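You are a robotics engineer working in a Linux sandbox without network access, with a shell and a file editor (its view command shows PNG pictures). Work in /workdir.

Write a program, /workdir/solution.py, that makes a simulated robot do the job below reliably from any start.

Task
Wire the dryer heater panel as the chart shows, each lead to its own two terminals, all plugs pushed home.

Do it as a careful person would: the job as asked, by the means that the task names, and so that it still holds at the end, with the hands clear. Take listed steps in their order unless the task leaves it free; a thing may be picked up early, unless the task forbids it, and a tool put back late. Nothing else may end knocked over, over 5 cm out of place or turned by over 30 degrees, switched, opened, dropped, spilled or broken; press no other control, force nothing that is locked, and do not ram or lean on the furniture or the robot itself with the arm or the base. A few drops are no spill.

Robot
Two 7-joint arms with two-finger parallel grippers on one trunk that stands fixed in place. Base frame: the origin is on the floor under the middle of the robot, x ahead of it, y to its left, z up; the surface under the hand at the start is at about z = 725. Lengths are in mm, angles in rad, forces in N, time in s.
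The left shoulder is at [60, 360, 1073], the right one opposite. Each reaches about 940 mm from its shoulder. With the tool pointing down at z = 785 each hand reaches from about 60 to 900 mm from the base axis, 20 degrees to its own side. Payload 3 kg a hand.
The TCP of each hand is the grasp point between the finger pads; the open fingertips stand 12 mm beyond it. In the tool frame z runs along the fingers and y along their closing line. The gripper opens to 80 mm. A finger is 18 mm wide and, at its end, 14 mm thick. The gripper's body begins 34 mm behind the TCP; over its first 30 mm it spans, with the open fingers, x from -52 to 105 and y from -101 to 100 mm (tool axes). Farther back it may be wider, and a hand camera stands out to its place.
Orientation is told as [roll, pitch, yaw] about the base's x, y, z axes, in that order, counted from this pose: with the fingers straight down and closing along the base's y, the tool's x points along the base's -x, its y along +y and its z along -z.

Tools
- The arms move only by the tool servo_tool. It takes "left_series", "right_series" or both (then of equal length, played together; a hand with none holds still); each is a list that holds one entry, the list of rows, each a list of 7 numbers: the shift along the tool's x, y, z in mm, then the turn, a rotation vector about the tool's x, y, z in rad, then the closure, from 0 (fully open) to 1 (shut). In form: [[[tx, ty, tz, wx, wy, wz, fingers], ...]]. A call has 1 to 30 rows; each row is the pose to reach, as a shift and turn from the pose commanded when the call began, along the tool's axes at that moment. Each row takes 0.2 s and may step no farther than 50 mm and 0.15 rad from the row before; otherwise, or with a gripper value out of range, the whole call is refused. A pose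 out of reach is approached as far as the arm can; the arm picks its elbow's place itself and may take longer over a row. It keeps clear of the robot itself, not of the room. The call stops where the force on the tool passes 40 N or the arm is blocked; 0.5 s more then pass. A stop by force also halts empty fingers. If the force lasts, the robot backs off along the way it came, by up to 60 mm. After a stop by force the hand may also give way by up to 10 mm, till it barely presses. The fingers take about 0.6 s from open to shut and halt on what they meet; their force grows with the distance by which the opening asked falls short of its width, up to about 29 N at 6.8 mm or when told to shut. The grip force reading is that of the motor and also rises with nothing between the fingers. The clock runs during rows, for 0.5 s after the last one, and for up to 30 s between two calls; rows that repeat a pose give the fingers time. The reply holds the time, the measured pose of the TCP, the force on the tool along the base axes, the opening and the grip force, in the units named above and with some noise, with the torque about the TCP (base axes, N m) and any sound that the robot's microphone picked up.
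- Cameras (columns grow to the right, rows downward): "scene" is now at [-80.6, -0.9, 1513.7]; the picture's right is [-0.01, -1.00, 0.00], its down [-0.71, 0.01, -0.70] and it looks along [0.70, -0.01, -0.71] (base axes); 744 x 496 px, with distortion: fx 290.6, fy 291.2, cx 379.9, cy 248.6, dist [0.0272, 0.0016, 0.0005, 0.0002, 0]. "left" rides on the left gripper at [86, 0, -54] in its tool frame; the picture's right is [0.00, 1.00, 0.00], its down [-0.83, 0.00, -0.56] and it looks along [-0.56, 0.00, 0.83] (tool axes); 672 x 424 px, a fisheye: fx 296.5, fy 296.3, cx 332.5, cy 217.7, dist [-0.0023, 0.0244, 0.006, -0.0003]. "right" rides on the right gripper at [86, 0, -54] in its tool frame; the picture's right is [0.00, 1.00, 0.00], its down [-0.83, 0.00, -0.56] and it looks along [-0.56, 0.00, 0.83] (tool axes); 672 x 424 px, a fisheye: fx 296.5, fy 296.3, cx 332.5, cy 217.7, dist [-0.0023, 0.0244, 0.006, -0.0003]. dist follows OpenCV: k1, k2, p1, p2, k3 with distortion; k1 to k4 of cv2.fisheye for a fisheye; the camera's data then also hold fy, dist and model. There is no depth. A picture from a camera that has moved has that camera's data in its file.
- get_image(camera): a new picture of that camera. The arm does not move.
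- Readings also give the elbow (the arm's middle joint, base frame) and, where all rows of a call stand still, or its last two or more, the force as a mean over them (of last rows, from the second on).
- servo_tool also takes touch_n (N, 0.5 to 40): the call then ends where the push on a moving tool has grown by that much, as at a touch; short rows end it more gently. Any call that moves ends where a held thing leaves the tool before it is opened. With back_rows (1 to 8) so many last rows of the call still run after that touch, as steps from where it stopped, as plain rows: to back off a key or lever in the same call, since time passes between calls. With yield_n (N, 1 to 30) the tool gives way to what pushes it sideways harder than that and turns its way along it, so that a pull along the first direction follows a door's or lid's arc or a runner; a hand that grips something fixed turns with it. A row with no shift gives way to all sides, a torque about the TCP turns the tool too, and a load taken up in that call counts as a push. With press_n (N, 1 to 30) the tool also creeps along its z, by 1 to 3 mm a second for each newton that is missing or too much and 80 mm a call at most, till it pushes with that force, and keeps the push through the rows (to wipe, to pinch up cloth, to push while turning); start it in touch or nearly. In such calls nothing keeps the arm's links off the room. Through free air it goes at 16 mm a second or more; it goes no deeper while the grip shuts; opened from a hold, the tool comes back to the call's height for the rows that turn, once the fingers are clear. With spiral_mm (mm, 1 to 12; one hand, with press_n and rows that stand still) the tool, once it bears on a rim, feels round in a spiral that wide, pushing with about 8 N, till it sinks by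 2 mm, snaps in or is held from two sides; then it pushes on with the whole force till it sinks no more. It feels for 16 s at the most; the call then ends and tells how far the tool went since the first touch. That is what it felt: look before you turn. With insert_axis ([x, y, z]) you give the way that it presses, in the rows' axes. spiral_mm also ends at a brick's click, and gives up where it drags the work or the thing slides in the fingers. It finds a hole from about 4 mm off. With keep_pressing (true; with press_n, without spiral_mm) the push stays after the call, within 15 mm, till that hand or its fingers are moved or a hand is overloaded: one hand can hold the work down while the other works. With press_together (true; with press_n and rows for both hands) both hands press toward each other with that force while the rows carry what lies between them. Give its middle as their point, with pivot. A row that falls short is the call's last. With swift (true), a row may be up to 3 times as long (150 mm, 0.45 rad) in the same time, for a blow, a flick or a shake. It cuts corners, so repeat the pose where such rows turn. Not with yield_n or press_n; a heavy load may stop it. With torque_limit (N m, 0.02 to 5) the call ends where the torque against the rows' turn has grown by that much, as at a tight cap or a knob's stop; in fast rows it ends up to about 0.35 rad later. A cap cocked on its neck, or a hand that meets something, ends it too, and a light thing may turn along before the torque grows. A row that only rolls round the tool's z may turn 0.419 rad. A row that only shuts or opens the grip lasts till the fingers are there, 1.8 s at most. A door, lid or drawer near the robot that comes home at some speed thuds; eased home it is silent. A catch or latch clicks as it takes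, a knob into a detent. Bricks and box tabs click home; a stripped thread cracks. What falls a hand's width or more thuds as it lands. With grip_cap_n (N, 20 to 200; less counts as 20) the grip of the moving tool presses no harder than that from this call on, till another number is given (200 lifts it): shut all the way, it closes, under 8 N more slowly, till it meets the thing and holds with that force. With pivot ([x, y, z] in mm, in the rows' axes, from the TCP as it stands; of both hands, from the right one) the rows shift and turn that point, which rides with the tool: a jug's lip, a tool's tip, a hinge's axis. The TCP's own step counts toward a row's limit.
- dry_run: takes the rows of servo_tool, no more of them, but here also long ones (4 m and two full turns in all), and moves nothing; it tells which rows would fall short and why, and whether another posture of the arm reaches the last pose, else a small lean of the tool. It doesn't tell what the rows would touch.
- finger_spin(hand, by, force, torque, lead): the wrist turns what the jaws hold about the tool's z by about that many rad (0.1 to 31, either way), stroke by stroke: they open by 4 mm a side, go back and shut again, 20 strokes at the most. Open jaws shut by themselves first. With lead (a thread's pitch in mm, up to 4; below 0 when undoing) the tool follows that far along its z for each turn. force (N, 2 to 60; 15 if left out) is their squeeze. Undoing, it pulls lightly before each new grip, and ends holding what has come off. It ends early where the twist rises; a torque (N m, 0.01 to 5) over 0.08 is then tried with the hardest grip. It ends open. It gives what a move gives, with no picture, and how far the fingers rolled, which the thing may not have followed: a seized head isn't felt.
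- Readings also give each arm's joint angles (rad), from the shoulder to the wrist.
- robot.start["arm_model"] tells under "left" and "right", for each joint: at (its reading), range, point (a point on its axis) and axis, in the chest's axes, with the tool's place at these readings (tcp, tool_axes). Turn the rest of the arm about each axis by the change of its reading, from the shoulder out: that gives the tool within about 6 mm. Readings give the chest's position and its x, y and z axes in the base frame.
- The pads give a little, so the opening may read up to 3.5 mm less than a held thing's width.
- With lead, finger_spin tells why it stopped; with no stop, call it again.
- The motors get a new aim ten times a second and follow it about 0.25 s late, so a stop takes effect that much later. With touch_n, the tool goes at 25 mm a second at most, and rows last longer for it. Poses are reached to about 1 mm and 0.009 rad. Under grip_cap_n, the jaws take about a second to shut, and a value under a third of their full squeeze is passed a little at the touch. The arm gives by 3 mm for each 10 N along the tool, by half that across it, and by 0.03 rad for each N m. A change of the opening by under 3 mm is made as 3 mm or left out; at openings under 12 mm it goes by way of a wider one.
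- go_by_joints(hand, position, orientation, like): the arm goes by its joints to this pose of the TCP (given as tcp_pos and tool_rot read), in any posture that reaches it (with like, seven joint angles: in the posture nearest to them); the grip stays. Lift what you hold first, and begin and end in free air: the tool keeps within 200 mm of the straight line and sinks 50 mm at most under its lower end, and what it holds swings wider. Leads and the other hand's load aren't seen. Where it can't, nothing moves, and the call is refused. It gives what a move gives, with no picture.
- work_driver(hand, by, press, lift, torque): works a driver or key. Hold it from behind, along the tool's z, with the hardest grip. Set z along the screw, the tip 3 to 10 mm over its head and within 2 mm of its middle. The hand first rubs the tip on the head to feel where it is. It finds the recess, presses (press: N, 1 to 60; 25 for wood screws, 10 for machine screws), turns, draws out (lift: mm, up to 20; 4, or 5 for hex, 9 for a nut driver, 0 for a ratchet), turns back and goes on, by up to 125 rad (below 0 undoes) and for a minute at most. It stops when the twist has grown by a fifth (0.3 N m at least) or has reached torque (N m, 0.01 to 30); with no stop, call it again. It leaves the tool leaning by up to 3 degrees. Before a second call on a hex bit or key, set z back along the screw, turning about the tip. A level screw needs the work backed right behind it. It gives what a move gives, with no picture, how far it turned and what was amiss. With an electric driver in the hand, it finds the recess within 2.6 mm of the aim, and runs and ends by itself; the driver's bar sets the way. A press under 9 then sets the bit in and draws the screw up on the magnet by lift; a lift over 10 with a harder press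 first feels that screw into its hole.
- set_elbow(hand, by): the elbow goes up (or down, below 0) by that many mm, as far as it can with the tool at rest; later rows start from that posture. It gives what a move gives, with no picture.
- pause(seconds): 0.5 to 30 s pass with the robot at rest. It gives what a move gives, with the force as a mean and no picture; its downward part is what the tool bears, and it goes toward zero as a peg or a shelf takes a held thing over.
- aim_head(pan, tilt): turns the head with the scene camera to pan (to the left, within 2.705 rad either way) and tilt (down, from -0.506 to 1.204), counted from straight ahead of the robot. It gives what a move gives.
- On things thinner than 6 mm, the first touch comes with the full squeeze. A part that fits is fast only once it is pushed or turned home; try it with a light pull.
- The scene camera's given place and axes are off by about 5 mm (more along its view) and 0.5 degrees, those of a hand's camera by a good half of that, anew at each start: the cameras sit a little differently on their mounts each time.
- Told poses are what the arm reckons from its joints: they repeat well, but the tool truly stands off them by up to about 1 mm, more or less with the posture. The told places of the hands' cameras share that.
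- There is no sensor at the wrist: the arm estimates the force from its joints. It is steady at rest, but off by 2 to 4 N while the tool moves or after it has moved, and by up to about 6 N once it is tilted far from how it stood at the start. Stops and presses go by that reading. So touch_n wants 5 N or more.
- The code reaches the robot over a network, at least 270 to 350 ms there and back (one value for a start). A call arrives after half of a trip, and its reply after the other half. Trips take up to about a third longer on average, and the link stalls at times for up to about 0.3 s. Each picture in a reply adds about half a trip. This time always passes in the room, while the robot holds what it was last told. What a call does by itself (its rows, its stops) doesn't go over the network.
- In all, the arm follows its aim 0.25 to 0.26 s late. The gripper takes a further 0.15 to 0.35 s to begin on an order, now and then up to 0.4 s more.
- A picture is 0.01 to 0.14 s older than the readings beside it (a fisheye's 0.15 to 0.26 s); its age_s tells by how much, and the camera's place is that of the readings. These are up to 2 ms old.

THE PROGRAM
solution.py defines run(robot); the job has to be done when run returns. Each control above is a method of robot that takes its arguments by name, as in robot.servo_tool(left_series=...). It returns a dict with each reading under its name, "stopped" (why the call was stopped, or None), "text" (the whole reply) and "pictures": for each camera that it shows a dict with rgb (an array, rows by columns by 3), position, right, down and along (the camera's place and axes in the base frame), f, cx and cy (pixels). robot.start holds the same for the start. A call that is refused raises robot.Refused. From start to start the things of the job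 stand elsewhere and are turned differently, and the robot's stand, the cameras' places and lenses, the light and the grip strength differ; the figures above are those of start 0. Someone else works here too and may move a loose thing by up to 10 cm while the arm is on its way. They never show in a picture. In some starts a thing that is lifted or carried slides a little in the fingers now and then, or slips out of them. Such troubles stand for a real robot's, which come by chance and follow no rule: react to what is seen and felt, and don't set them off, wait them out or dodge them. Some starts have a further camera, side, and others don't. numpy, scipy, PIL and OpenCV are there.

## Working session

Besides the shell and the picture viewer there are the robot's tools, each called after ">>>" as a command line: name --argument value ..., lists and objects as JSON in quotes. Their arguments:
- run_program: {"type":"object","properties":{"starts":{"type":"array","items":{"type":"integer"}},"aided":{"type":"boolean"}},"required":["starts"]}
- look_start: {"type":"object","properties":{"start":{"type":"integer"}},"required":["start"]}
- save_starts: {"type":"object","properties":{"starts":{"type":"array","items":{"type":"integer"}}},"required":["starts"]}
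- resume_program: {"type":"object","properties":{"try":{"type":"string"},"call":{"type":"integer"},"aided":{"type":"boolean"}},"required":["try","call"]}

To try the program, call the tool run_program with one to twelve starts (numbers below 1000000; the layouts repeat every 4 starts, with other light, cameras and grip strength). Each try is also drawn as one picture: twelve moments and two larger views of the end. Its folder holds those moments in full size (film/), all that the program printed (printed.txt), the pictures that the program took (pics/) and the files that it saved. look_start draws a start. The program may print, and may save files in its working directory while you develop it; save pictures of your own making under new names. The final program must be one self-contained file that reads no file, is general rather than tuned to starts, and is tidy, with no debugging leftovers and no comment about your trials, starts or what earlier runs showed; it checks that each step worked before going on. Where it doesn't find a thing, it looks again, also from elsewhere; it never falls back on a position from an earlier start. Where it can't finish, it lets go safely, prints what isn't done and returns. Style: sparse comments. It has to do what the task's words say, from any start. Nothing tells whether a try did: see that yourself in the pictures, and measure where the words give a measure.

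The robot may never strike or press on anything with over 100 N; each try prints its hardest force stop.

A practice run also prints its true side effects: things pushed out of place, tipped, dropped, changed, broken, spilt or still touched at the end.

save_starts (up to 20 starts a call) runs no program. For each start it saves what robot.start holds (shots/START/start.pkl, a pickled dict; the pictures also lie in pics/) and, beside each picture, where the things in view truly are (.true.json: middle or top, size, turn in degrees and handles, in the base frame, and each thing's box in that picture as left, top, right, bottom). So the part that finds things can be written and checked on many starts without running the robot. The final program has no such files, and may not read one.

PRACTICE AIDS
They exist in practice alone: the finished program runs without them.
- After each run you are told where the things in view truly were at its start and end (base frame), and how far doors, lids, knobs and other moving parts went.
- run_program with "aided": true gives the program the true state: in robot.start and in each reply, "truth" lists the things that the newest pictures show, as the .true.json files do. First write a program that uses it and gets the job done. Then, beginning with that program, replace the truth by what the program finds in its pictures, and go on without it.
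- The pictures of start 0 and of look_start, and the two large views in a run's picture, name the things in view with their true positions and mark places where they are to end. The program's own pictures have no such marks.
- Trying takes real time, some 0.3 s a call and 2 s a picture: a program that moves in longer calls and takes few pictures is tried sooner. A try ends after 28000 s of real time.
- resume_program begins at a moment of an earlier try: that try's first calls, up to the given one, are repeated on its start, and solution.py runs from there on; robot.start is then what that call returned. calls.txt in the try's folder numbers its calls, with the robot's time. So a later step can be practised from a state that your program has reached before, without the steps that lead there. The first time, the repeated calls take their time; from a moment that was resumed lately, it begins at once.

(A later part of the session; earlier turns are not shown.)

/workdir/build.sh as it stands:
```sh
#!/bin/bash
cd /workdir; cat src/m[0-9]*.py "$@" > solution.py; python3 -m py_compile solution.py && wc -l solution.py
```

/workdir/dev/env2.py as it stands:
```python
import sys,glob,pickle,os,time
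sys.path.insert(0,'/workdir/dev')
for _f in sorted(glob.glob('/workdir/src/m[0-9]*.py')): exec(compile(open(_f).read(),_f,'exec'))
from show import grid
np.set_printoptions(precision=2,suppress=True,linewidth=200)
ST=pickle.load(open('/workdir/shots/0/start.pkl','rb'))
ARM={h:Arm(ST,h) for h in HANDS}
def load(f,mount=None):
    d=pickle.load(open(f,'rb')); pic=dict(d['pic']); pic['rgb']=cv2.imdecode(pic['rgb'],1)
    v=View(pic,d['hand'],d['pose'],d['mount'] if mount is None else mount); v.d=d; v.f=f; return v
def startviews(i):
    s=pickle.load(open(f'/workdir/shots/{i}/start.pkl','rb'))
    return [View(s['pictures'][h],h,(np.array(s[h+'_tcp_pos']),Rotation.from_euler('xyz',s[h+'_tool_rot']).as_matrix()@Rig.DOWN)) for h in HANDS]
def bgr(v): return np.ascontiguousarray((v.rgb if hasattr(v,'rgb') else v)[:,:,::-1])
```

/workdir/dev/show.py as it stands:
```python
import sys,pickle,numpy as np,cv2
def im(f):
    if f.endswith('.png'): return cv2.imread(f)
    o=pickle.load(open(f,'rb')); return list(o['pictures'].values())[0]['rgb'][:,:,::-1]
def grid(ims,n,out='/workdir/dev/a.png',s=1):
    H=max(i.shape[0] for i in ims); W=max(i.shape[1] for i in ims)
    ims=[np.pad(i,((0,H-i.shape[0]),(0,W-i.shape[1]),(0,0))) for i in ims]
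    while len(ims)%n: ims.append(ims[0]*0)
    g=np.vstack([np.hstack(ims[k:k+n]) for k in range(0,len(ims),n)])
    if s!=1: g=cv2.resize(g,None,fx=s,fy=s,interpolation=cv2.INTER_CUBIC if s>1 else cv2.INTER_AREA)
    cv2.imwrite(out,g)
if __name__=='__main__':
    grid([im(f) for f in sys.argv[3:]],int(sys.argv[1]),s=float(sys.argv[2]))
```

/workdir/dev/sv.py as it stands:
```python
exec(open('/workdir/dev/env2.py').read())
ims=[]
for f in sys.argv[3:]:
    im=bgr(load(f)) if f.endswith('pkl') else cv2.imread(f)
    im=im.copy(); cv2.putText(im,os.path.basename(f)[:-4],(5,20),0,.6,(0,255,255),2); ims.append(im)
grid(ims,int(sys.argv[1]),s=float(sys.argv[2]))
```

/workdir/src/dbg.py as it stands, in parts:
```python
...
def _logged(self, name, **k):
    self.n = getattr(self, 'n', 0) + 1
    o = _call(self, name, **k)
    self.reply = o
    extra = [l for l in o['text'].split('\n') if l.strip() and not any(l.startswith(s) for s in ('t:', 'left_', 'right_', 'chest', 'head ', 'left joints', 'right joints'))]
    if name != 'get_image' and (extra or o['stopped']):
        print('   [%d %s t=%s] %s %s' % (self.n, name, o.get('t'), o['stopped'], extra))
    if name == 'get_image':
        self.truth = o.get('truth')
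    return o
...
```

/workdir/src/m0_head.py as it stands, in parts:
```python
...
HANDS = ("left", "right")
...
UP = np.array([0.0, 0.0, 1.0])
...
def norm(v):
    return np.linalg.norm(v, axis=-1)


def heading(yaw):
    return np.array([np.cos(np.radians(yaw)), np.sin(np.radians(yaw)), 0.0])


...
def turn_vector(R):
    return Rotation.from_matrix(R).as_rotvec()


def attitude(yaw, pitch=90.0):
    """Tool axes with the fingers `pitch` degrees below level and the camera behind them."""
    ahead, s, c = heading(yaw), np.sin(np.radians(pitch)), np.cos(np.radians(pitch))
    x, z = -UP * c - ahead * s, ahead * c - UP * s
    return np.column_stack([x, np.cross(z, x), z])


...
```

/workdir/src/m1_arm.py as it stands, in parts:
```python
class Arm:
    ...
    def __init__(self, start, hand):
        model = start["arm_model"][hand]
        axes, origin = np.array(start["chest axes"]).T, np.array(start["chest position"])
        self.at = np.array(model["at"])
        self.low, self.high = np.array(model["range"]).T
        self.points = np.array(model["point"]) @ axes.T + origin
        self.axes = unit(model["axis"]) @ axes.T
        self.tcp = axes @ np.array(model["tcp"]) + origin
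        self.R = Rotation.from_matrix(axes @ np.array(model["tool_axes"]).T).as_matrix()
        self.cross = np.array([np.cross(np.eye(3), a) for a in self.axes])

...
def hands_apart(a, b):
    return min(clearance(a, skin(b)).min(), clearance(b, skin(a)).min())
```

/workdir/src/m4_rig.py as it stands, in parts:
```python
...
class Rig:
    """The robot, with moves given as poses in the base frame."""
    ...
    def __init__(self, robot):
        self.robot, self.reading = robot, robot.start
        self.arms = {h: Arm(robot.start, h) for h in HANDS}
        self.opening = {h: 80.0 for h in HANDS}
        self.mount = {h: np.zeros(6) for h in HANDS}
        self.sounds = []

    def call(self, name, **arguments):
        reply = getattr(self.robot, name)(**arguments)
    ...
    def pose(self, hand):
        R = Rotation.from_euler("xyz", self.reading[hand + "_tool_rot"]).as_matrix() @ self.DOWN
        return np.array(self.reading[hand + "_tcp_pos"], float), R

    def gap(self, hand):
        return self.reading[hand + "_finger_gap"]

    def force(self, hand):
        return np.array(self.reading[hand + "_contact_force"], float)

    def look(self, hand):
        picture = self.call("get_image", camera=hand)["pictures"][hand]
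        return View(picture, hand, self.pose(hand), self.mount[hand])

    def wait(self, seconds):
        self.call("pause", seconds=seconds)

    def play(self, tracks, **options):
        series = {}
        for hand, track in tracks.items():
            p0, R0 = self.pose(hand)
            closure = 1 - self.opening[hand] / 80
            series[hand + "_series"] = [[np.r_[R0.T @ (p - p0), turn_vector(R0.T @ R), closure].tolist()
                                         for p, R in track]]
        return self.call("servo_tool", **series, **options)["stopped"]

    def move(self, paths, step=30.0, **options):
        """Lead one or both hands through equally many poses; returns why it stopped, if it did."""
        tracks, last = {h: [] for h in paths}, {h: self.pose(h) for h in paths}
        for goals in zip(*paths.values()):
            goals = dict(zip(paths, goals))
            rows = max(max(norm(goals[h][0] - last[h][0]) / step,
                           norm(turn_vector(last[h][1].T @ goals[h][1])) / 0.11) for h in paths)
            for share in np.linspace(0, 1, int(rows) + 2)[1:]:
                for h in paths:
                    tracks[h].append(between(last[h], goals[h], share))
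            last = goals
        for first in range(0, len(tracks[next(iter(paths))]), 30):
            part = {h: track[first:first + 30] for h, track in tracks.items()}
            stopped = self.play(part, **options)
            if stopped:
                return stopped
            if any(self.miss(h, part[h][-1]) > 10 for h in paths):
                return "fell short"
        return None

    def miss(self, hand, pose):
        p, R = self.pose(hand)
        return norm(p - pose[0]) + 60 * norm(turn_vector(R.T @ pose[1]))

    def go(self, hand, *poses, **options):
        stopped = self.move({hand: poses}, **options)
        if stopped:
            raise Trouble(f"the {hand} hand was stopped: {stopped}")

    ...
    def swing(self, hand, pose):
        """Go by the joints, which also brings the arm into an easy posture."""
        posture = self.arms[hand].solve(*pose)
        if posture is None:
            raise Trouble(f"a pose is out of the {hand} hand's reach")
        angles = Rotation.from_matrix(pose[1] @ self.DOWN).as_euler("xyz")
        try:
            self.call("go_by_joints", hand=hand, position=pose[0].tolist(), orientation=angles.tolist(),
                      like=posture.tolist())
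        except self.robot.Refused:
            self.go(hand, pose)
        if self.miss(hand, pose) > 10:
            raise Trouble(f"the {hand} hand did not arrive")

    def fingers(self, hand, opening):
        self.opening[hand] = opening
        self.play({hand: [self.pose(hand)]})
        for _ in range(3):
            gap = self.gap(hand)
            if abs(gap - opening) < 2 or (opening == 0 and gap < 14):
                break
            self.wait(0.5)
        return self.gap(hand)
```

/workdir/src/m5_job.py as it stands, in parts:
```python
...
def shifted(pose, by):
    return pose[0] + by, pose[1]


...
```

View /workdir/dev/a.png

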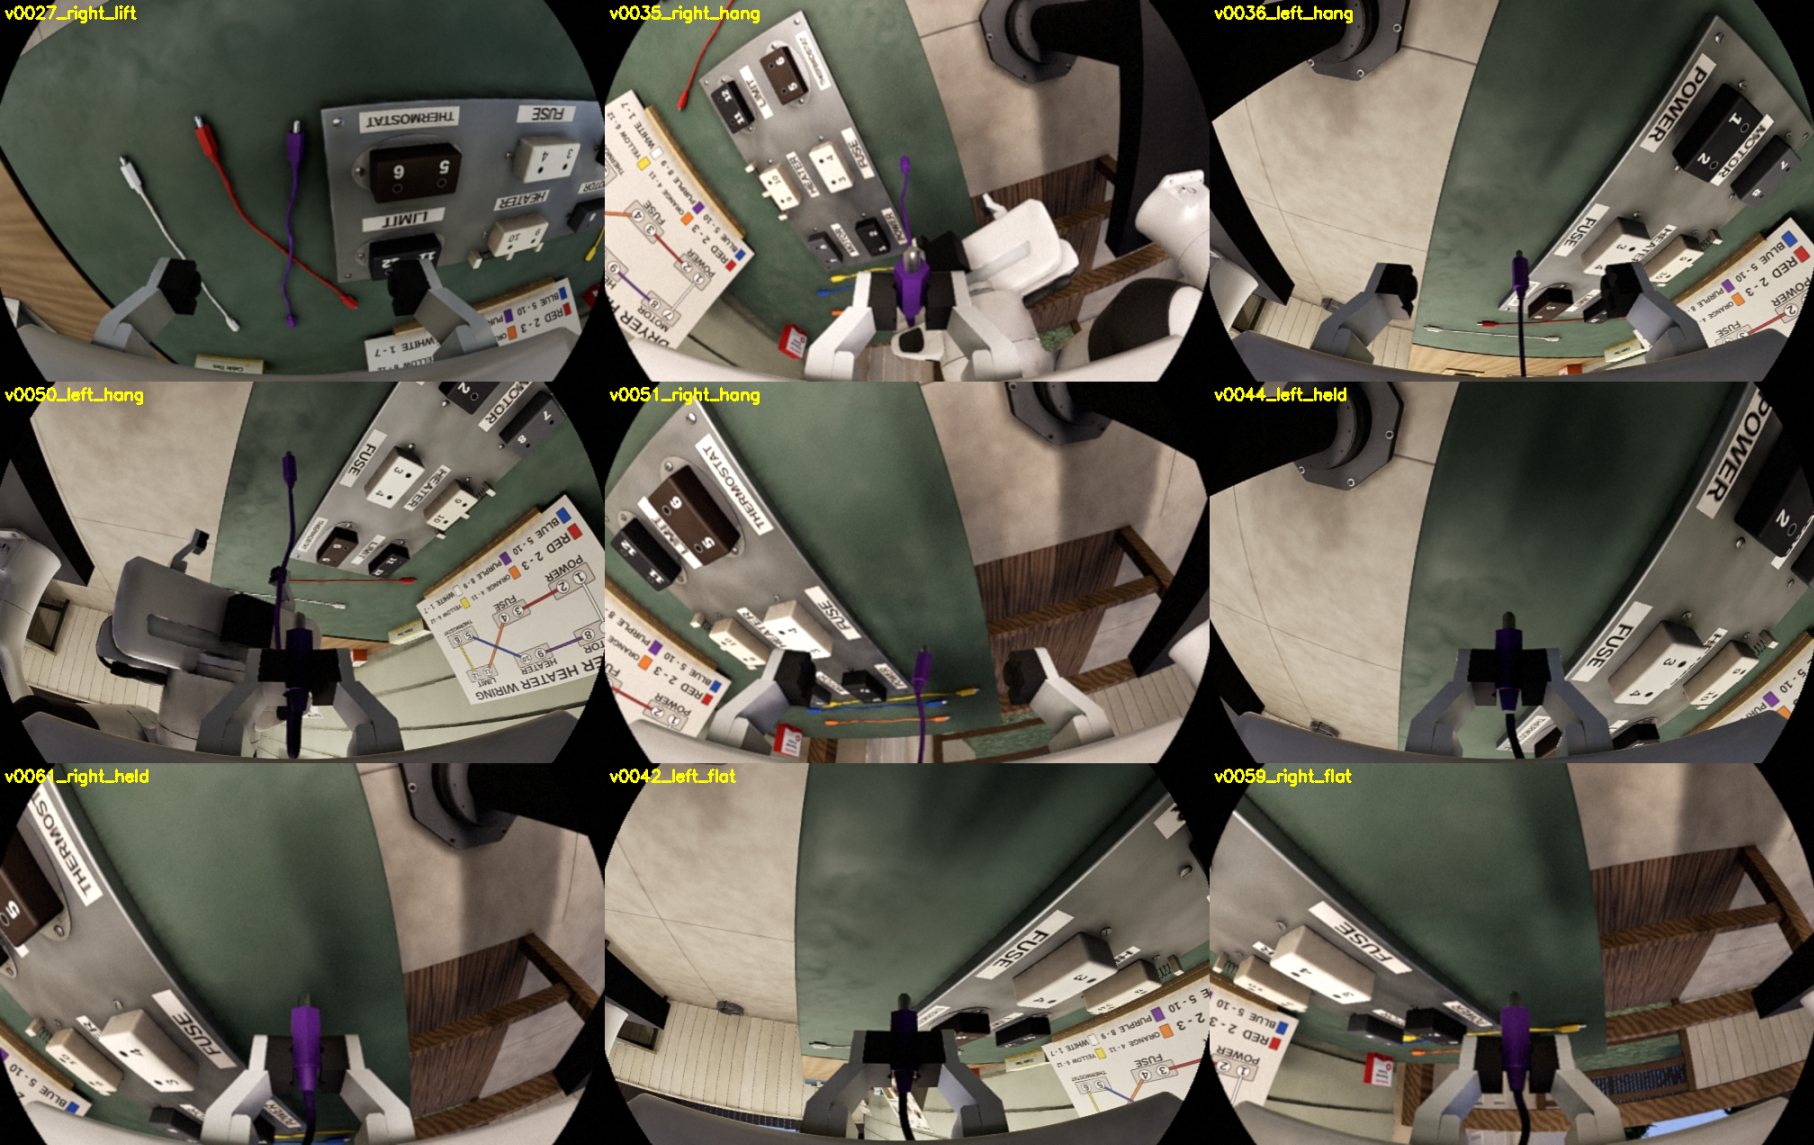

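View /workdir/runs/013_start1/film.png

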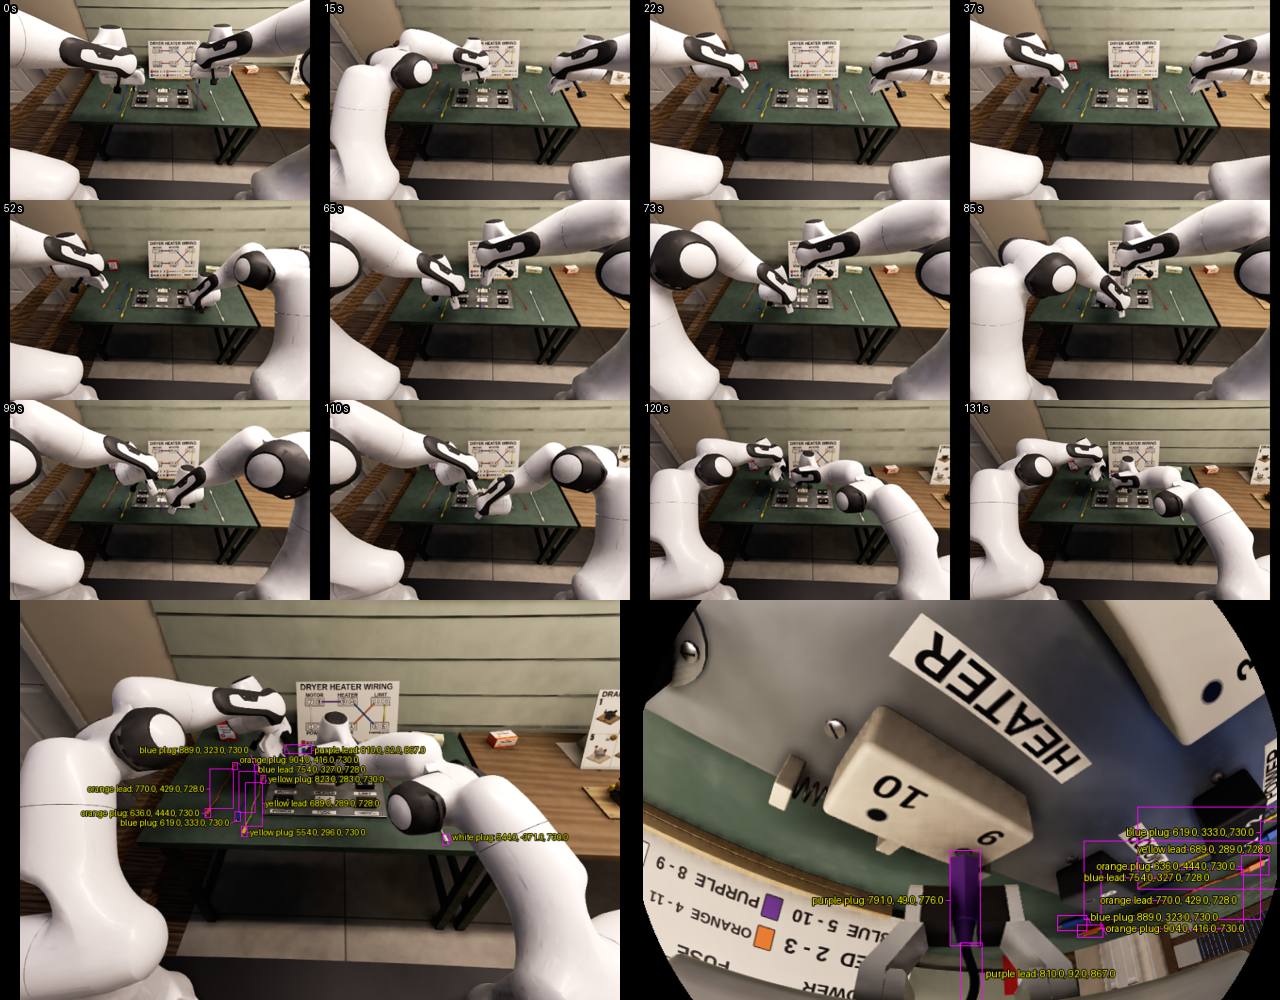

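```bash
cd /workdir; python3 - <<'E'
s=open('/workdir/src/m4_rig.py').read()
s=s.replace('''        self.sounds = []

    def call''','''        self.aim = {h: self.pose(h) for h in HANDS}
        self.sounds = []

    def call''')
a=s.index('    def play('); b=s.index('    def move(')
s=s[:a]+'''    def origin(self, hand):
        """The pose that rows count from: the last aim where a load holds the hand off it."""
        return self.aim[hand] if norm(self.aim[hand][0] - self.pose(hand)[0]) > 2.5 else self.pose(hand)

    def play(self, tracks, **options):
        series = {}
        for hand, track in tracks.items():
            p0, R0 = self.origin(hand)
            closure = 1 - self.opening[hand] / 80
            series[hand + "_series"] = [[np.r_[R0.T @ (p - p0), turn_vector(R0.T @ R), closure].tolist()
                                         for p, R in track]]
        reply = self.call("servo_tool", **series, **options)
        short = "out of reach" in reply["text"] and any(self.miss(h, tracks[h][-1]) > 3 for h in tracks)
        stopped = reply["stopped"] or ("it fell short" if short else None)
        for hand, track in tracks.items():
            self.aim[hand] = self.pose(hand) if stopped else track[-1]
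        return stopped

'''+s[b:]
s=s.replace("{h: self.pose(h) for h in paths}","{h: self.origin(h) for h in paths}")
s=s.replace('''            if any(self.miss(h, part[h][-1]) > 10 for h in paths):
                return "fell short"
''','')
s=s.replace('''                      like=posture.tolist())
''','''                      like=posture.tolist())
            self.aim[hand] = self.pose(hand)
''')
s=s.replace("self.play({hand: [self.pose(hand)]})","self.play({hand: [self.origin(hand)]})")
open('/workdir/src/m4_rig.py','w').write(s)
import pickle
st=pickle.load(open('/workdir/shots/0/start.pkl','rb'))
d=open('/workdir/src/dbg.py').read()
d+='''
_MODEL = %r
_init = Rig.__init__
def _resumed(self, robot):
    if 'arm_model' not in robot.start:
        robot.start['arm_model'] = _MODEL
        _init(self, robot)
        self.opening = {h: (0 if self.gap(h) < 14 else self.gap(h)) for h in HANDS}
    else:
        _init(self, robot)
Rig.__init__ = _resumed
''' % st['arm_model']
d=d.replace("print('   [%d %s t=%s] %s %s' % (self.n, name, o.get('t'), o['stopped'], extra))","print('   [%d %s t=%s] %s' % (self.n, name, o.get('t'), [e[:150].replace('the force on the tool changed by as much as was asked; the commanded pose now lies on the row', 'TOUCH').split(\"'s line\")[0] for e in extra]))")
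open('/workdir/src/dbg.py','w').write(d)
E
cat > dev/x3.py <<'E'
def run(robot):
    rig=Rig(robot); h='right'
    def show(tag):
        rig.look(h); t=min([t for t in rig.truth if t['name']=='purple plug'],key=lambda t:t['centre'][2]); p,R=rig.pose(h)
        print(tag,p,'F',rig.force(h),'T',rig.reading[h+'_wrist_torque'],'plug',t['centre'],t['tilt'],R.T@(t['centre']-p))
    show('start'); p0,R=rig.pose(h)
    rig.aim[h]=(p0,R)
    rig.play({h:[(p0+UP*k,R) for k in range(1,19)]}); rig.aim[h]=rig.pose(h); show('up'); p0,R=rig.pose(h)
    for k in range(4,30,2):
        rig.play({h:[(rig.origin(h)[0]-UP*(2 if k>4 else 4),R)]}); show('cmd %d'%k)
        if 'snap' in rig.sounds: break
    rig.wait(2); show('wait')
    rig.fingers(h,28); show('open')
    b=shifted(rig.pose(h),UP*20-heading(40)*20); rig.go(h,b); show('back')
    rig.go(h,shifted(b,[-100,-150,130]))
    rig.fingers('left',80); rig.go('left',shifted(rig.pose('left'),[-50,50,100]))
    import re
    for name,yl,pl,yr,pr,dz in [('face64',-70,64,70,64,0),('face90',-70,90,70,90,0),('f90y90',-90,90,90,90,0),('f64y90',-90,64,90,64,0),('y55',-55,80,55,80,0),('up185',-70,64,70,64,185),('up185v',-70,64,70,90,185),('up90',-70,64,70,64,90),('up240',-70,90,70,64,240),('L',-90,64,20,64,80)]:
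        A=(np.array([570,30,850.+dz]),attitude(yl,pl)); B=(np.array([570,-220,850.]),attitude(yr,pr))
        rig.opening={h:12 for h in HANDS}
        rig.swing(h,B); rig.swing('left',A)
        rig.move({h:[shifted(B,[0,290,0])]},step=12); B=rig.pose(h)
        print(name,'dy',30-B[0][1],'model',hands_apart(A,B),rig.reading['right_joint angles'])
        rig.go(h,shifted(B,[0,-150,0]))
E
./build.sh src/dbg.py dev/x3.py
```

```text
852 solution.py
```

>>> resume_program --try "runs/013_start1" --call 67 --aided true

```text
start 1: the program crashed; ended at 168 s after 37 calls; force stops 1, the hardest at 40 N; side effects: heater purple lead b is still touched; heater purple lead is still touched; picture: runs/014_start1/film.png
truly, at the start (base frame, mm): red lead middle [771.0, -229.0, 729.0]; red plug middle [646.0, -280.0, 730.0], turned -166.0 degrees; red plug middle [895.0, -177.0, 730.0], turned -156.0 degrees; orange lead middle [770.0, 429.0, 728.0]; orange plug middle [636.0, 444.0, 730.0], turned -180.0 degrees; orange plug middle [904.0, 416.0, 730.0], turned 167.0 degrees; yellow lead middle [689.0, 289.0, 728.0]; yellow plug middle [554.0, 296.0, 730.0], turned -177.0 degrees; yellow plug middle [823.0, 283.0, 730.0], turned 170.0 degrees; blue lead middle [754.0, 327.0, 728.0]; blue plug middle [619.0, 333.0, 730.0], turned -175.0 degrees; blue plug middle [889.0, 323.0, 730.0], turned 172.0 degrees; purple lead middle [765.0, -235.0, 728.0]; purple plug middle [632.0, -218.0, 730.0], turned -171.0 degrees; purple plug middle [898.0, -251.0, 730.0], turned 172.0 degrees; white lead middle [678.0, -359.0, 728.0]
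truly, at the end (base frame, mm): red lead middle [767.0, -237.0, 728.0]; red plug middle [640.0, -283.0, 730.0], turned -156.0 degrees; red plug middle [890.0, -182.0, 730.0], turned -159.0 degrees; orange lead middle [770.0, 429.0, 728.0]; orange plug middle [636.0, 444.0, 730.0], turned -180.0 degrees; orange plug middle [904.0, 416.0, 730.0], turned 167.0 degrees; yellow lead middle [689.0, 289.0, 728.0]; yellow plug middle [554.0, 296.0, 730.0], turned -177.0 degrees; yellow plug middle [823.0, 283.0, 730.0], turned 170.0 degrees; blue lead middle [754.0, 327.0, 728.0]; blue plug middle [619.0, 333.0, 730.0], turned -175.0 degrees; blue plug middle [889.0, 323.0, 730.0], turned 172.0 degrees; purple lead middle [804.0, 88.0, 871.0]; purple plug middle [792.0, 48.0, 777.0], turned 69.0 degrees; purple plug middle [791.0, 173.0, 862.0], turned 50.0 degrees; white lead middle [678.0, -359.0, 728.0]
.9 792.2] F [-1.4 -0.5  2.2] T [-0.11, -0.26, 0.2] plug [791.0, 48.0, 777.0] 4 [ 4.3 -1.3 14.6]
cmd 8 [790.1  49.  790.1] F [ 0.3 -1.6  2.4] T [0.05, -0.11, 0.31] plug [791.0, 48.0, 777.0] 4 [ 3.7 -1.4 12.6]
cmd 10 [789.9  49.  788.3] F [ 0.5 -0.9  2.1] T [-0.09, -0.14, 0.31] plug [791.0, 48.0, 777.0] 4 [ 3.  -1.5 10.9]
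cmd 12 [789.9  48.9 786. ] F [1.1 0.1 3.6] T [-0.15, -0.01, 0.3] plug [791.0, 48.0, 777.0] 4 [ 2.3 -1.4  8.7]
cmd 14 [789.8  48.9 783.6] F [ 0.5 -1.   3.2] T [-0.02, -0.08, 0.3] plug [791.0, 48.0, 777.0] 4 [ 1.6 -1.5  6.4]
cmd 16 [789.8  48.8 781.8] F [ 2.3 -0.6  2.8] T [-0.05, 0.1, 0.27] plug [791.0, 48.0, 777.0] 4 [ 1.  -1.4  4.7]
cmd 18 [789.8  48.7 779.8] F [2.5 0.1 3.5] T [-0.12, 0.15, 0.25] plug [791.0, 48.0, 777.0] 4 [ 0.4 -1.3  2.8]
cmd 20 [789.7  49.  777.8] F [0.5 0.  4.7] T [-0.13, 0.0, 0.22] plug [791.0, 48.0, 777.0] 4 [-0.1 -1.6  0.9]
cmd 22 [790.1  47.9 775.7] F [ 1.1 -0.7  2.9] T [0.03, 0.02, 0.25] plug [791.0, 48.0, 777.0] 4 [-1.1 -0.5 -1. ]
cmd 24 [789.8  47.8 774. ] F [-0.7 -0.9  3.6] T [0.06, -0.08, 0.27] plug [791.0, 48.0, 777.0] 4 [-1.9 -0.6 -2.6]
cmd 26 [789.7  47.7 771.9] F [-0.6  0.9  2.8] T [-0.07, -0.11, 0.24] plug [791.0, 48.0, 777.0] 4 [-2.6 -0.6 -4.5]
cmd 28 [789.9  48.  770.1] F [ 0.4 -0.9  3.1] T [0.12, -0.03, 0.3] plug [791.0, 48.0, 777.0] 4 [-2.8 -0.7 -6.4]
wait [789.9  48.  770.2] F [ 0.6 -0.7  2.8] T [0.11, -0.01, 0.31] plug [791.0, 48.0, 777.0] 4 [-2.8 -0.7 -6.3]
open [790.7  48.8 770.5] F [3.8 1.  3.2] T [0.0, -0.2, 0.3] plug [792.0, 48.0, 777.0] 5 [-2.4 -1.5 -6.1]
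   [37 servo_tool t=167.9] ['stops so far: 1, the hardest at 40 N', 'stopped in row 1 (right hand): the force on the tool passed its limit at 40 N (the readings are from after the stop); the commanded pose is now the me']
Traceback (most recent call last):
  File "solution.py", line 842, in run
    b=shifted(rig.pose(h),UP*20-heading(40)*20); rig.go(h,b); show('back')
                                                 ~~~~~~^^^^^
  File "solution.py", line 507, in go
    raise Trouble(f"the {hand} hand was stopped: {stopped}")
<run_path>.Trouble: the right hand was stopped: stopped in row 1 (right hand): the force on the tool passed its limit at 40 N (the readings are from after the stop); the commanded pose is now the measured one
```

```bash
cd /workdir; cut -c1-200 runs/014*/printed.txt | head -30
```

```text
start [790.5  48.8 789.3] F [-4.8 -4.8 17.2] T [-0.01, 0.24, 0.38] plug [791.0, 49.0, 776.0] 3 [ 3.4 -0.3 12.9]
up [789.8  49.  798. ] F [ 2.1 -2.1  3.4] T [0.09, 0.16, 0.07] plug [791.0, 48.0, 777.0] 4 [ 5.8 -1.6 20.2]
cmd 4 [790.   49.  793.5] F [ 0.4 -1.   2.6] T [-0.06, -0.05, 0.23] plug [791.0, 48.0, 777.0] 4 [ 4.6 -1.5 15.8]
cmd 6 [790.1  48.9 792.2] F [-1.4 -0.5  2.2] T [-0.11, -0.26, 0.2] plug [791.0, 48.0, 777.0] 4 [ 4.3 -1.3 14.6]
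cmd 8 [790.1  49.  790.1] F [ 0.3 -1.6  2.4] T [0.05, -0.11, 0.31] plug [791.0, 48.0, 777.0] 4 [ 3.7 -1.4 12.6]
cmd 10 [789.9  49.  788.3] F [ 0.5 -0.9  2.1] T [-0.09, -0.14, 0.31] plug [791.0, 48.0, 777.0] 4 [ 3.  -1.5 10.9]
cmd 12 [789.9  48.9 786. ] F [1.1 0.1 3.6] T [-0.15, -0.01, 0.3] plug [791.0, 48.0, 777.0] 4 [ 2.3 -1.4  8.7]
cmd 14 [789.8  48.9 783.6] F [ 0.5 -1.   3.2] T [-0.02, -0.08, 0.3] plug [791.0, 48.0, 777.0] 4 [ 1.6 -1.5  6.4]
cmd 16 [789.8  48.8 781.8] F [ 2.3 -0.6  2.8] T [-0.05, 0.1, 0.27] plug [791.0, 48.0, 777.0] 4 [ 1.  -1.4  4.7]
cmd 18 [789.8  48.7 779.8] F [2.5 0.1 3.5] T [-0.12, 0.15, 0.25] plug [791.0, 48.0, 777.0] 4 [ 0.4 -1.3  2.8]
cmd 20 [789.7  49.  777.8] F [0.5 0.  4.7] T [-0.13, 0.0, 0.22] plug [791.0, 48.0, 777.0] 4 [-0.1 -1.6  0.9]
cmd 22 [790.1  47.9 775.7] F [ 1.1 -0.7  2.9] T [0.03, 0.02, 0.25] plug [791.0, 48.0, 777.0] 4 [-1.1 -0.5 -1. ]
cmd 24 [789.8  47.8 774. ] F [-0.7 -0.9  3.6] T [0.06, -0.08, 0.27] plug [791.0, 48.0, 777.0] 4 [-1.9 -0.6 -2.6]
cmd 26 [789.7  47.7 771.9] F [-0.6  0.9  2.8] T [-0.07, -0.11, 0.24] plug [791.0, 48.0, 777.0] 4 [-2.6 -0.6 -4.5]
cmd 28 [789.9  48.  770.1] F [ 0.4 -0.9  3.1] T [0.12, -0.03, 0.3] plug [791.0, 48.0, 777.0] 4 [-2.8 -0.7 -6.4]
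wait [789.9  48.  770.2] F [ 0.6 -0.7  2.8] T [0.11, -0.01, 0.31] plug [791.0, 48.0, 777.0] 4 [-2.8 -0.7 -6.3]
open [790.7  48.8 770.5] F [3.8 1.  3.2] T [0.0, -0.2, 0.3] plug [792.0, 48.0, 777.0] 5 [-2.4 -1.5 -6.1]
   [37 servo_tool t=167.9] ['stops so far: 1, the hardest at 40 N', 'stopped in row 1 (right hand): the force on the tool passed its limit at 40 N (the readings are from after the stop); the commanded
Traceback (most recent call last):
  File "solution.py", line 842, in run
    b=shifted(rig.pose(h),UP*20-heading(40)*20); rig.go(h,b); show('back')
                                                 ~~~~~~^^^^^
  File "solution.py", line 507, in go
    raise Trouble(f"the {hand} hand was stopped: {stopped}")
<run_path>.Trouble: the right hand was stopped: stopped in row 1 (right hand): the force on the tool passed its limit at 40 N (the readings are from after the stop); the commanded pose is now the meas
```

```bash
cd /workdir; python3 - <<'E'
d=open('/workdir/src/dbg.py').read()
a=d.index('def _resumed'); b=d.index('Rig.__init__ = _resumed')
d=d[:a]+'''def _resumed(self, robot):
    if 'arm_model' not in robot.start:
        robot.start['arm_model'] = _MODEL
    _init(self, robot)
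    self.opening = {h: (0 if self.gap(h) < 14 else min(80, self.gap(h))) for h in HANDS}
'''+d[b:]
open('/workdir/src/dbg.py','w').write(d)
E
sed -i "s/print(tag,p,'F'/print(tag,rig.gap(h),p,'F'/" dev/x3.py; ./build.sh src/dbg.py dev/x3.py
```

```text
850 solution.py
```

>>> resume_program --try "runs/013_start1" --call 67 --aided true

```text
start 1: the program ran to its end; ended at 285 s after 70 calls; force stops 4, the hardest at 49 N; side effects: none; picture: runs/015_start1/film.png
truly, at the start (base frame, mm): red lead middle [771.0, -229.0, 729.0]; red plug middle [646.0, -280.0, 730.0], turned -166.0 degrees; red plug middle [895.0, -177.0, 730.0], turned -156.0 degrees; orange lead middle [770.0, 429.0, 728.0]; orange plug middle [636.0, 444.0, 730.0], turned -180.0 degrees; orange plug middle [904.0, 416.0, 730.0], turned 167.0 degrees; yellow lead middle [689.0, 289.0, 728.0]; yellow plug middle [554.0, 296.0, 730.0], turned -177.0 degrees; yellow plug middle [823.0, 283.0, 730.0], turned 170.0 degrees; blue lead middle [754.0, 327.0, 728.0]; blue plug middle [619.0, 333.0, 730.0], turned -175.0 degrees; blue plug middle [889.0, 323.0, 730.0], turned 172.0 degrees; purple lead middle [765.0, -235.0, 728.0]; purple plug middle [632.0, -218.0, 730.0], turned -171.0 degrees; purple plug middle [898.0, -251.0, 730.0], turned 172.0 degrees; white lead middle [678.0, -359.0, 728.0]
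truly, at the end (base frame, mm): red lead middle [767.0, -237.0, 728.0]; red plug middle [640.0, -283.0, 730.0], turned -156.0 degrees; red plug middle [890.0, -182.0, 730.0], turned -159.0 degrees; orange lead middle [770.0, 429.0, 728.0]; orange plug middle [636.0, 444.0, 730.0], turned -180.0 degrees; orange plug middle [904.0, 416.0, 730.0], turned 167.0 degrees; yellow lead middle [689.0, 289.0, 728.0]; yellow plug middle [554.0, 296.0, 730.0], turned -177.0 degrees; yellow plug middle [823.0, 283.0, 730.0], turned 170.0 degrees; blue lead middle [754.0, 327.0, 728.0]; blue plug middle [619.0, 333.0, 730.0], turned -175.0 degrees; blue plug middle [889.0, 323.0, 730.0], turned 172.0 degrees; purple lead middle [819.0, 129.0, 803.0]; purple plug middle [790.0, 49.0, 773.0], turned 69.0 degrees; purple plug middle [841.0, 166.0, 733.0], turned 13.0 degrees; white lead middle [678.0, -359.0, 728.0]
52 go_by_joints t=231.2] ['stops so far: 3, the hardest at 49 N']
   [53 servo_tool t=237.6] ['right hand out of reach, approached as far as the arm can: row 22 (row 22: the arm would meet the other arm; short by 12.0 mm and 0.0 rad)', 'stops so far: 3, the hardest at 49 N']
up185 dy 6.399999999999999 model 18.57060039150224 [0.166, 0.565, 0.475, 2.128, 0.227, 0.147, -0.911]
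   [54 servo_tool t=239.6] ['stops so far: 3, the hardest at 49 N']
   [55 go_by_joints t=241.6] ['stops so far: 3, the hardest at 49 N']
   [56 go_by_joints t=242.7] ['stops so far: 3, the hardest at 49 N']
   [57 servo_tool t=246.6] ['right hand out of reach, approached as far as the arm can: row 15 (row 15: the arm would meet the other arm; short by 12.0 mm and 0.0 rad)', 'stops so far: 3, the hardest at 49 N']
up185v dy 87.8 model 8.623815749548053 [0.318, 0.468, 0.218, 2.058, -0.164, 0.634, -0.578]
   [58 servo_tool t=248.6] ['stops so far: 3, the hardest at 49 N']
   [59 go_by_joints t=251.1] ['stops so far: 3, the hardest at 49 N']
   [60 go_by_joints t=252.4] ['stops so far: 3, the hardest at 49 N']
   [61 servo_tool t=258.9] ['right hand out of reach, approached as far as the arm can: row 22 (row 22: the arm would meet the other arm; short by 10.0 mm and 0.0 rad)', 'stops so far: 3, the hardest at 49 N']
up90 dy 11.600000000000001 model -8.918114728469362 [0.017, 0.606, 0.602, 2.145, 0.148, 0.108, -0.913]
   [62 servo_tool t=261.1] ['stops so far: 3, the hardest at 49 N']
   [63 go_by_joints t=263.1] ['stops so far: 3, the hardest at 49 N']
   [64 go_by_joints t=265.3] ['stops so far: 3, the hardest at 49 N']
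   [65 servo_tool t=271.1] ['right hand out of reach, approached as far as the arm can: row 25 (row 25: the arm would meet the other arm; short by 10.0 mm and 0.0 rad)', 'stops so far: 3, the hardest at 49 N']
up240 dy -29.9 model 12.75274557012871 [0.557, 0.56, 0.164, 2.012, 0.667, 0.232, -1.168]
   [66 servo_tool t=273.2] ['stops so far: 3, the hardest at 49 N']
   [67 go_by_joints t=276.1] ['stops so far: 3, the hardest at 49 N']
   [68 go_by_joints t=278.4] ['stops so far: 3, the hardest at 49 N']
   [69 servo_tool t=282.7] ['stops so far: 4, the hardest at 49 N', 'stopped in row 18 (right hand): the force on the tool passed its limit at 46 N (the readings are from after the stop) (hand on the other arm); the com']
L dy 74.9 model 9.510465473109253 [0.735, 0.457, -0.117, 2.302, 0.353, -0.094, -0.091]
   [70 servo_tool t=284.9] ['stops so far: 4, the hardest at 49 N']
```

```bash
cd /workdir; cut -c1-160 runs/015*/printed.txt | head -22
```

```text
start 9.6 [790.5  48.8 789.3] F [-4.8 -4.8 17.2] T [-0.01, 0.24, 0.38] plug [791.0, 49.0, 776.0] 3 [ 3.4 -0.3 12.9]
up 9.6 [790.1  48.5 797.4] F [ 2.5 -2.1  3.1] T [0.16, 0.15, 0.23] plug [791.0, 49.0, 784.0] 3 [ 2.9 -0.3 13.1]
cmd 4 9.6 [790.3  48.8 794.4] F [ 2.2 -1.   4.2] T [0.08, 0.04, 0.35] plug [791.0, 49.0, 781.0] 3 [ 3.2 -0.4 13. ]
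cmd 6 9.6 [790.4  48.7 793.6] F [0.3 0.5 6. ] T [0.08, -0.06, 0.33] plug [791.0, 49.0, 780.0] 3 [ 3.3 -0.2 13.2]
cmd 8 9.6 [790.3  49.  792.6] F [-1.  -0.2  7.9] T [0.08, -0.06, 0.35] plug [791.0, 49.0, 779.0] 3 [ 3.4 -0.5 13.2]
cmd 10 9.6 [790.4  49.  792.2] F [-3.1 -0.3  9.5] T [0.04, -0.17, 0.32] plug [791.0, 49.0, 779.0] 3 [ 3.4 -0.5 12.8]
cmd 12 9.6 [790.4  49.  791.1] F [-1.9  0.3 11.9] T [-0.05, 0.06, 0.36] plug [791.0, 49.0, 778.0] 3 [ 3.3 -0.4 12.7]
cmd 14 9.6 [790.3  49.  790.3] F [-4.9  0.  14.9] T [-0.09, -0.06, 0.31] plug [791.0, 49.0, 777.0] 3 [ 3.3 -0.5 12.9]
cmd 16 9.6 [790.2  49.  790. ] F [-2.7 -0.3 15.6] T [-0.02, -0.07, 0.32] plug [791.0, 49.0, 777.0] 3 [ 3.2 -0.5 12.6]
cmd 18 9.6 [790.6  48.8 789.5] F [-3.3 -0.9 18. ] T [-0.11, 0.06, 0.34] plug [791.0, 49.0, 776.0] 3 [ 3.5 -0.2 13. ]
   [20 servo_tool t=149.5] ['heard: snap']
cmd 20 9.6 [790.4  49.2 785.6] F [-7.7 -1.7 16.7] T [-0.08, 0.01, 0.31] plug [791.0, 49.0, 772.0] 3 [ 3.6 -0.6 13.1]
wait 9.6 [790.5  49.2 785.6] F [-6.1 -1.1 15.9] T [-0.08, -0.03, 0.32] plug [791.0, 49.0, 772.0] 3 [ 3.7 -0.5 13.1]
open 27.6 [790.4  49.2 785.5] F [-0.3 -0.1  3.7] T [-0.09, -0.11, 0.3] plug [791.0, 49.0, 773.0] 3 [ 3.3 -0.6 12.1]
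back 27.6 [774.8  35.  797.6] F [ 3.  -0.6  1.2] T [0.11, 0.25, 0.32] plug [791.0, 49.0, 773.0] 2 [-13.7   0.3  29.6]
   [33 servo_tool t=177.0] ['stops so far: 1, the hardest at 47 N', 'stopped in row 21 (right hand): the force on the tool passed its limit at 47 N (the reading
face64 dy 37.4 model -15.000267605296326 [-0.417, 0.836, 0.899, 2.112, -0.874, 0.234, -0.194]
   [34 servo_tool t=179.1] ['stops so far: 1, the hardest at 47 N']
   [35 go_by_joints t=181.8] ['stops so far: 1, the hardest at 47 N']
   [36 go_by_joints t=184.0] ['stops so far: 1, the hardest at 47 N']
   [37 servo_tool t=188.4] ['right hand out of reach, approached as far as the arm can: row 14 (row 14: the arm would meet the other arm; short by 10.0 mm and 0
face90 dy 102.8 model -5.653861595932732 [-0.084, 0.538, 0.595, 2.066, -0.459, 0.67, -0.403]
```

```bash
cd /workdir; grep -E "model|passed" runs/015*/printed.txt | cut -c1-220; python3 dev/sv.py 2 0.8 $(ls runs/015_start1/film/*.png | tail -9 | head -2) 2>&1 | tail -1; ls runs/015_start1/film
```

```text
   [33 servo_tool t=177.0] ['stops so far: 1, the hardest at 47 N', 'stopped in row 21 (right hand): the force on the tool passed its limit at 47 N (the readings are from after the stop) (hand on the other arm); the com'
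face64 dy 37.4 model -15.000267605296326 [-0.417, 0.836, 0.899, 2.112, -0.874, 0.234, -0.194]
face90 dy 102.8 model -5.653861595932732 [-0.084, 0.538, 0.595, 2.066, -0.459, 0.67, -0.403]
f90y90 dy 99.8 model -0.8644479849797335 [-0.077, 0.536, 0.593, 2.066, -0.468, 0.668, -0.744]
   [45 servo_tool t=212.3] ['stops so far: 2, the hardest at 49 N', 'stopped in row 22 (right hand): the force on the tool passed its limit at 49 N (the readings are from after the stop) (hand on the other arm); the com'
f64y90 dy 27.6 model -9.90803199896844 [-0.494, 0.962, 1.021, 2.059, -0.724, 0.4, -0.7]
   [49 servo_tool t=224.7] ['stops so far: 3, the hardest at 49 N', 'stopped in row 16 (right hand): the force on the tool passed its limit at 44 N (the readings are from after the stop) (hand on the other arm); the com'
y55 dy 97.3 model -16.79812718529388 [-0.037, 0.489, 0.513, 2.182, -0.262, 0.382, -0.387]
up185 dy 6.399999999999999 model 18.57060039150224 [0.166, 0.565, 0.475, 2.128, 0.227, 0.147, -0.911]
up185v dy 87.8 model 8.623815749548053 [0.318, 0.468, 0.218, 2.058, -0.164, 0.634, -0.578]
up90 dy 11.600000000000001 model -8.918114728469362 [0.017, 0.606, 0.602, 2.145, 0.148, 0.108, -0.913]
up240 dy -29.9 model 12.75274557012871 [0.557, 0.56, 0.164, 2.012, 0.667, 0.232, -1.168]
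   [69 servo_tool t=282.7] ['stops so far: 4, the hardest at 49 N', 'stopped in row 18 (right hand): the force on the tool passed its limit at 46 N (the readings are from after the stop) (hand on the other arm); the com'
L dy 74.9 model 9.510465473109253 [0.735, 0.457, -0.117, 2.302, 0.353, -0.094, -0.091]
00_125s.png
01_135s.png
02_153s.png
03_162s.png
04_177s.png
05_188s.png
06_212s.png
07_225s.png
08_238s.png
09_251s.png
10_283s.png
11_285s.png
```

```bash
cd /workdir; cat > dev/t5.py <<'E'
exec(open('/workdir/dev/env2.py').read())
ims=[]
for f in sorted(glob.glob('runs/013_start[12]/v*held.pkl')+glob.glob('runs/013_start[12]/v*flat.pkl')):
    v=load(f); im=bgr(v)[235:395,292:372].astype(np.float32)
    im=255*(im/255)**.6
    ims.append(cv2.resize(im.astype(np.uint8),None,fx=3.2,fy=3.2,interpolation=cv2.INTER_CUBIC))
grid(ims,7)
E
python3 dev/t5.py
```

```text
(no output)
```

View /workdir/dev/a.png

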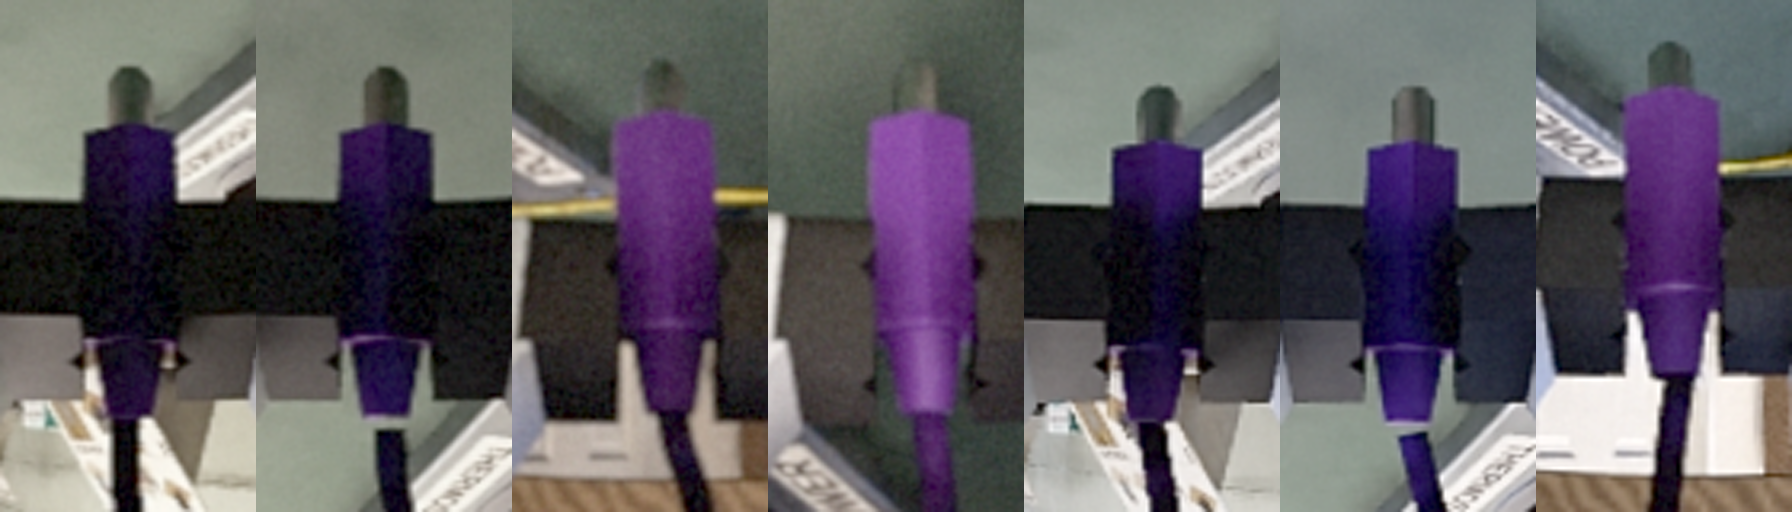

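```bash
cd /workdir; ls runs/013_start0/film; sed -n 25,32p runs/013_start0/calls.txt; python3 - <<'E'
import cv2,glob
f=sorted(glob.glob('/workdir/runs/013_start0/film/*.png'))
ims=[cv2.imread(x) for x in f if 50<=int(x.split('_')[-1][:-5])<=62]
print([i.shape for i in ims])
import numpy as np
cv2.imwrite('/workdir/dev/a.png',np.hstack([cv2.resize(i[170:330,330:530],None,fx=4,fy=4,interpolation=cv2.INTER_CUBIC) for i in ims[:2]]))
E
```

```text
00_0s.png
01_6s.png
02_15s.png
03_22s.png
04_29s.png
05_36s.png
06_49s.png
07_55s.png
08_63s.png
09_69s.png
10_77s.png
11_80s.png
25 48.7 s go_by_joints
26 50.1 s servo_tool
27 50.5 s get_image
28 53.1 s servo_tool
29 55.0 s servo_tool
30 56.1 s servo_tool
31 57.6 s servo_tool
32 62.6 s servo_tool
[(400, 640, 3)]
```

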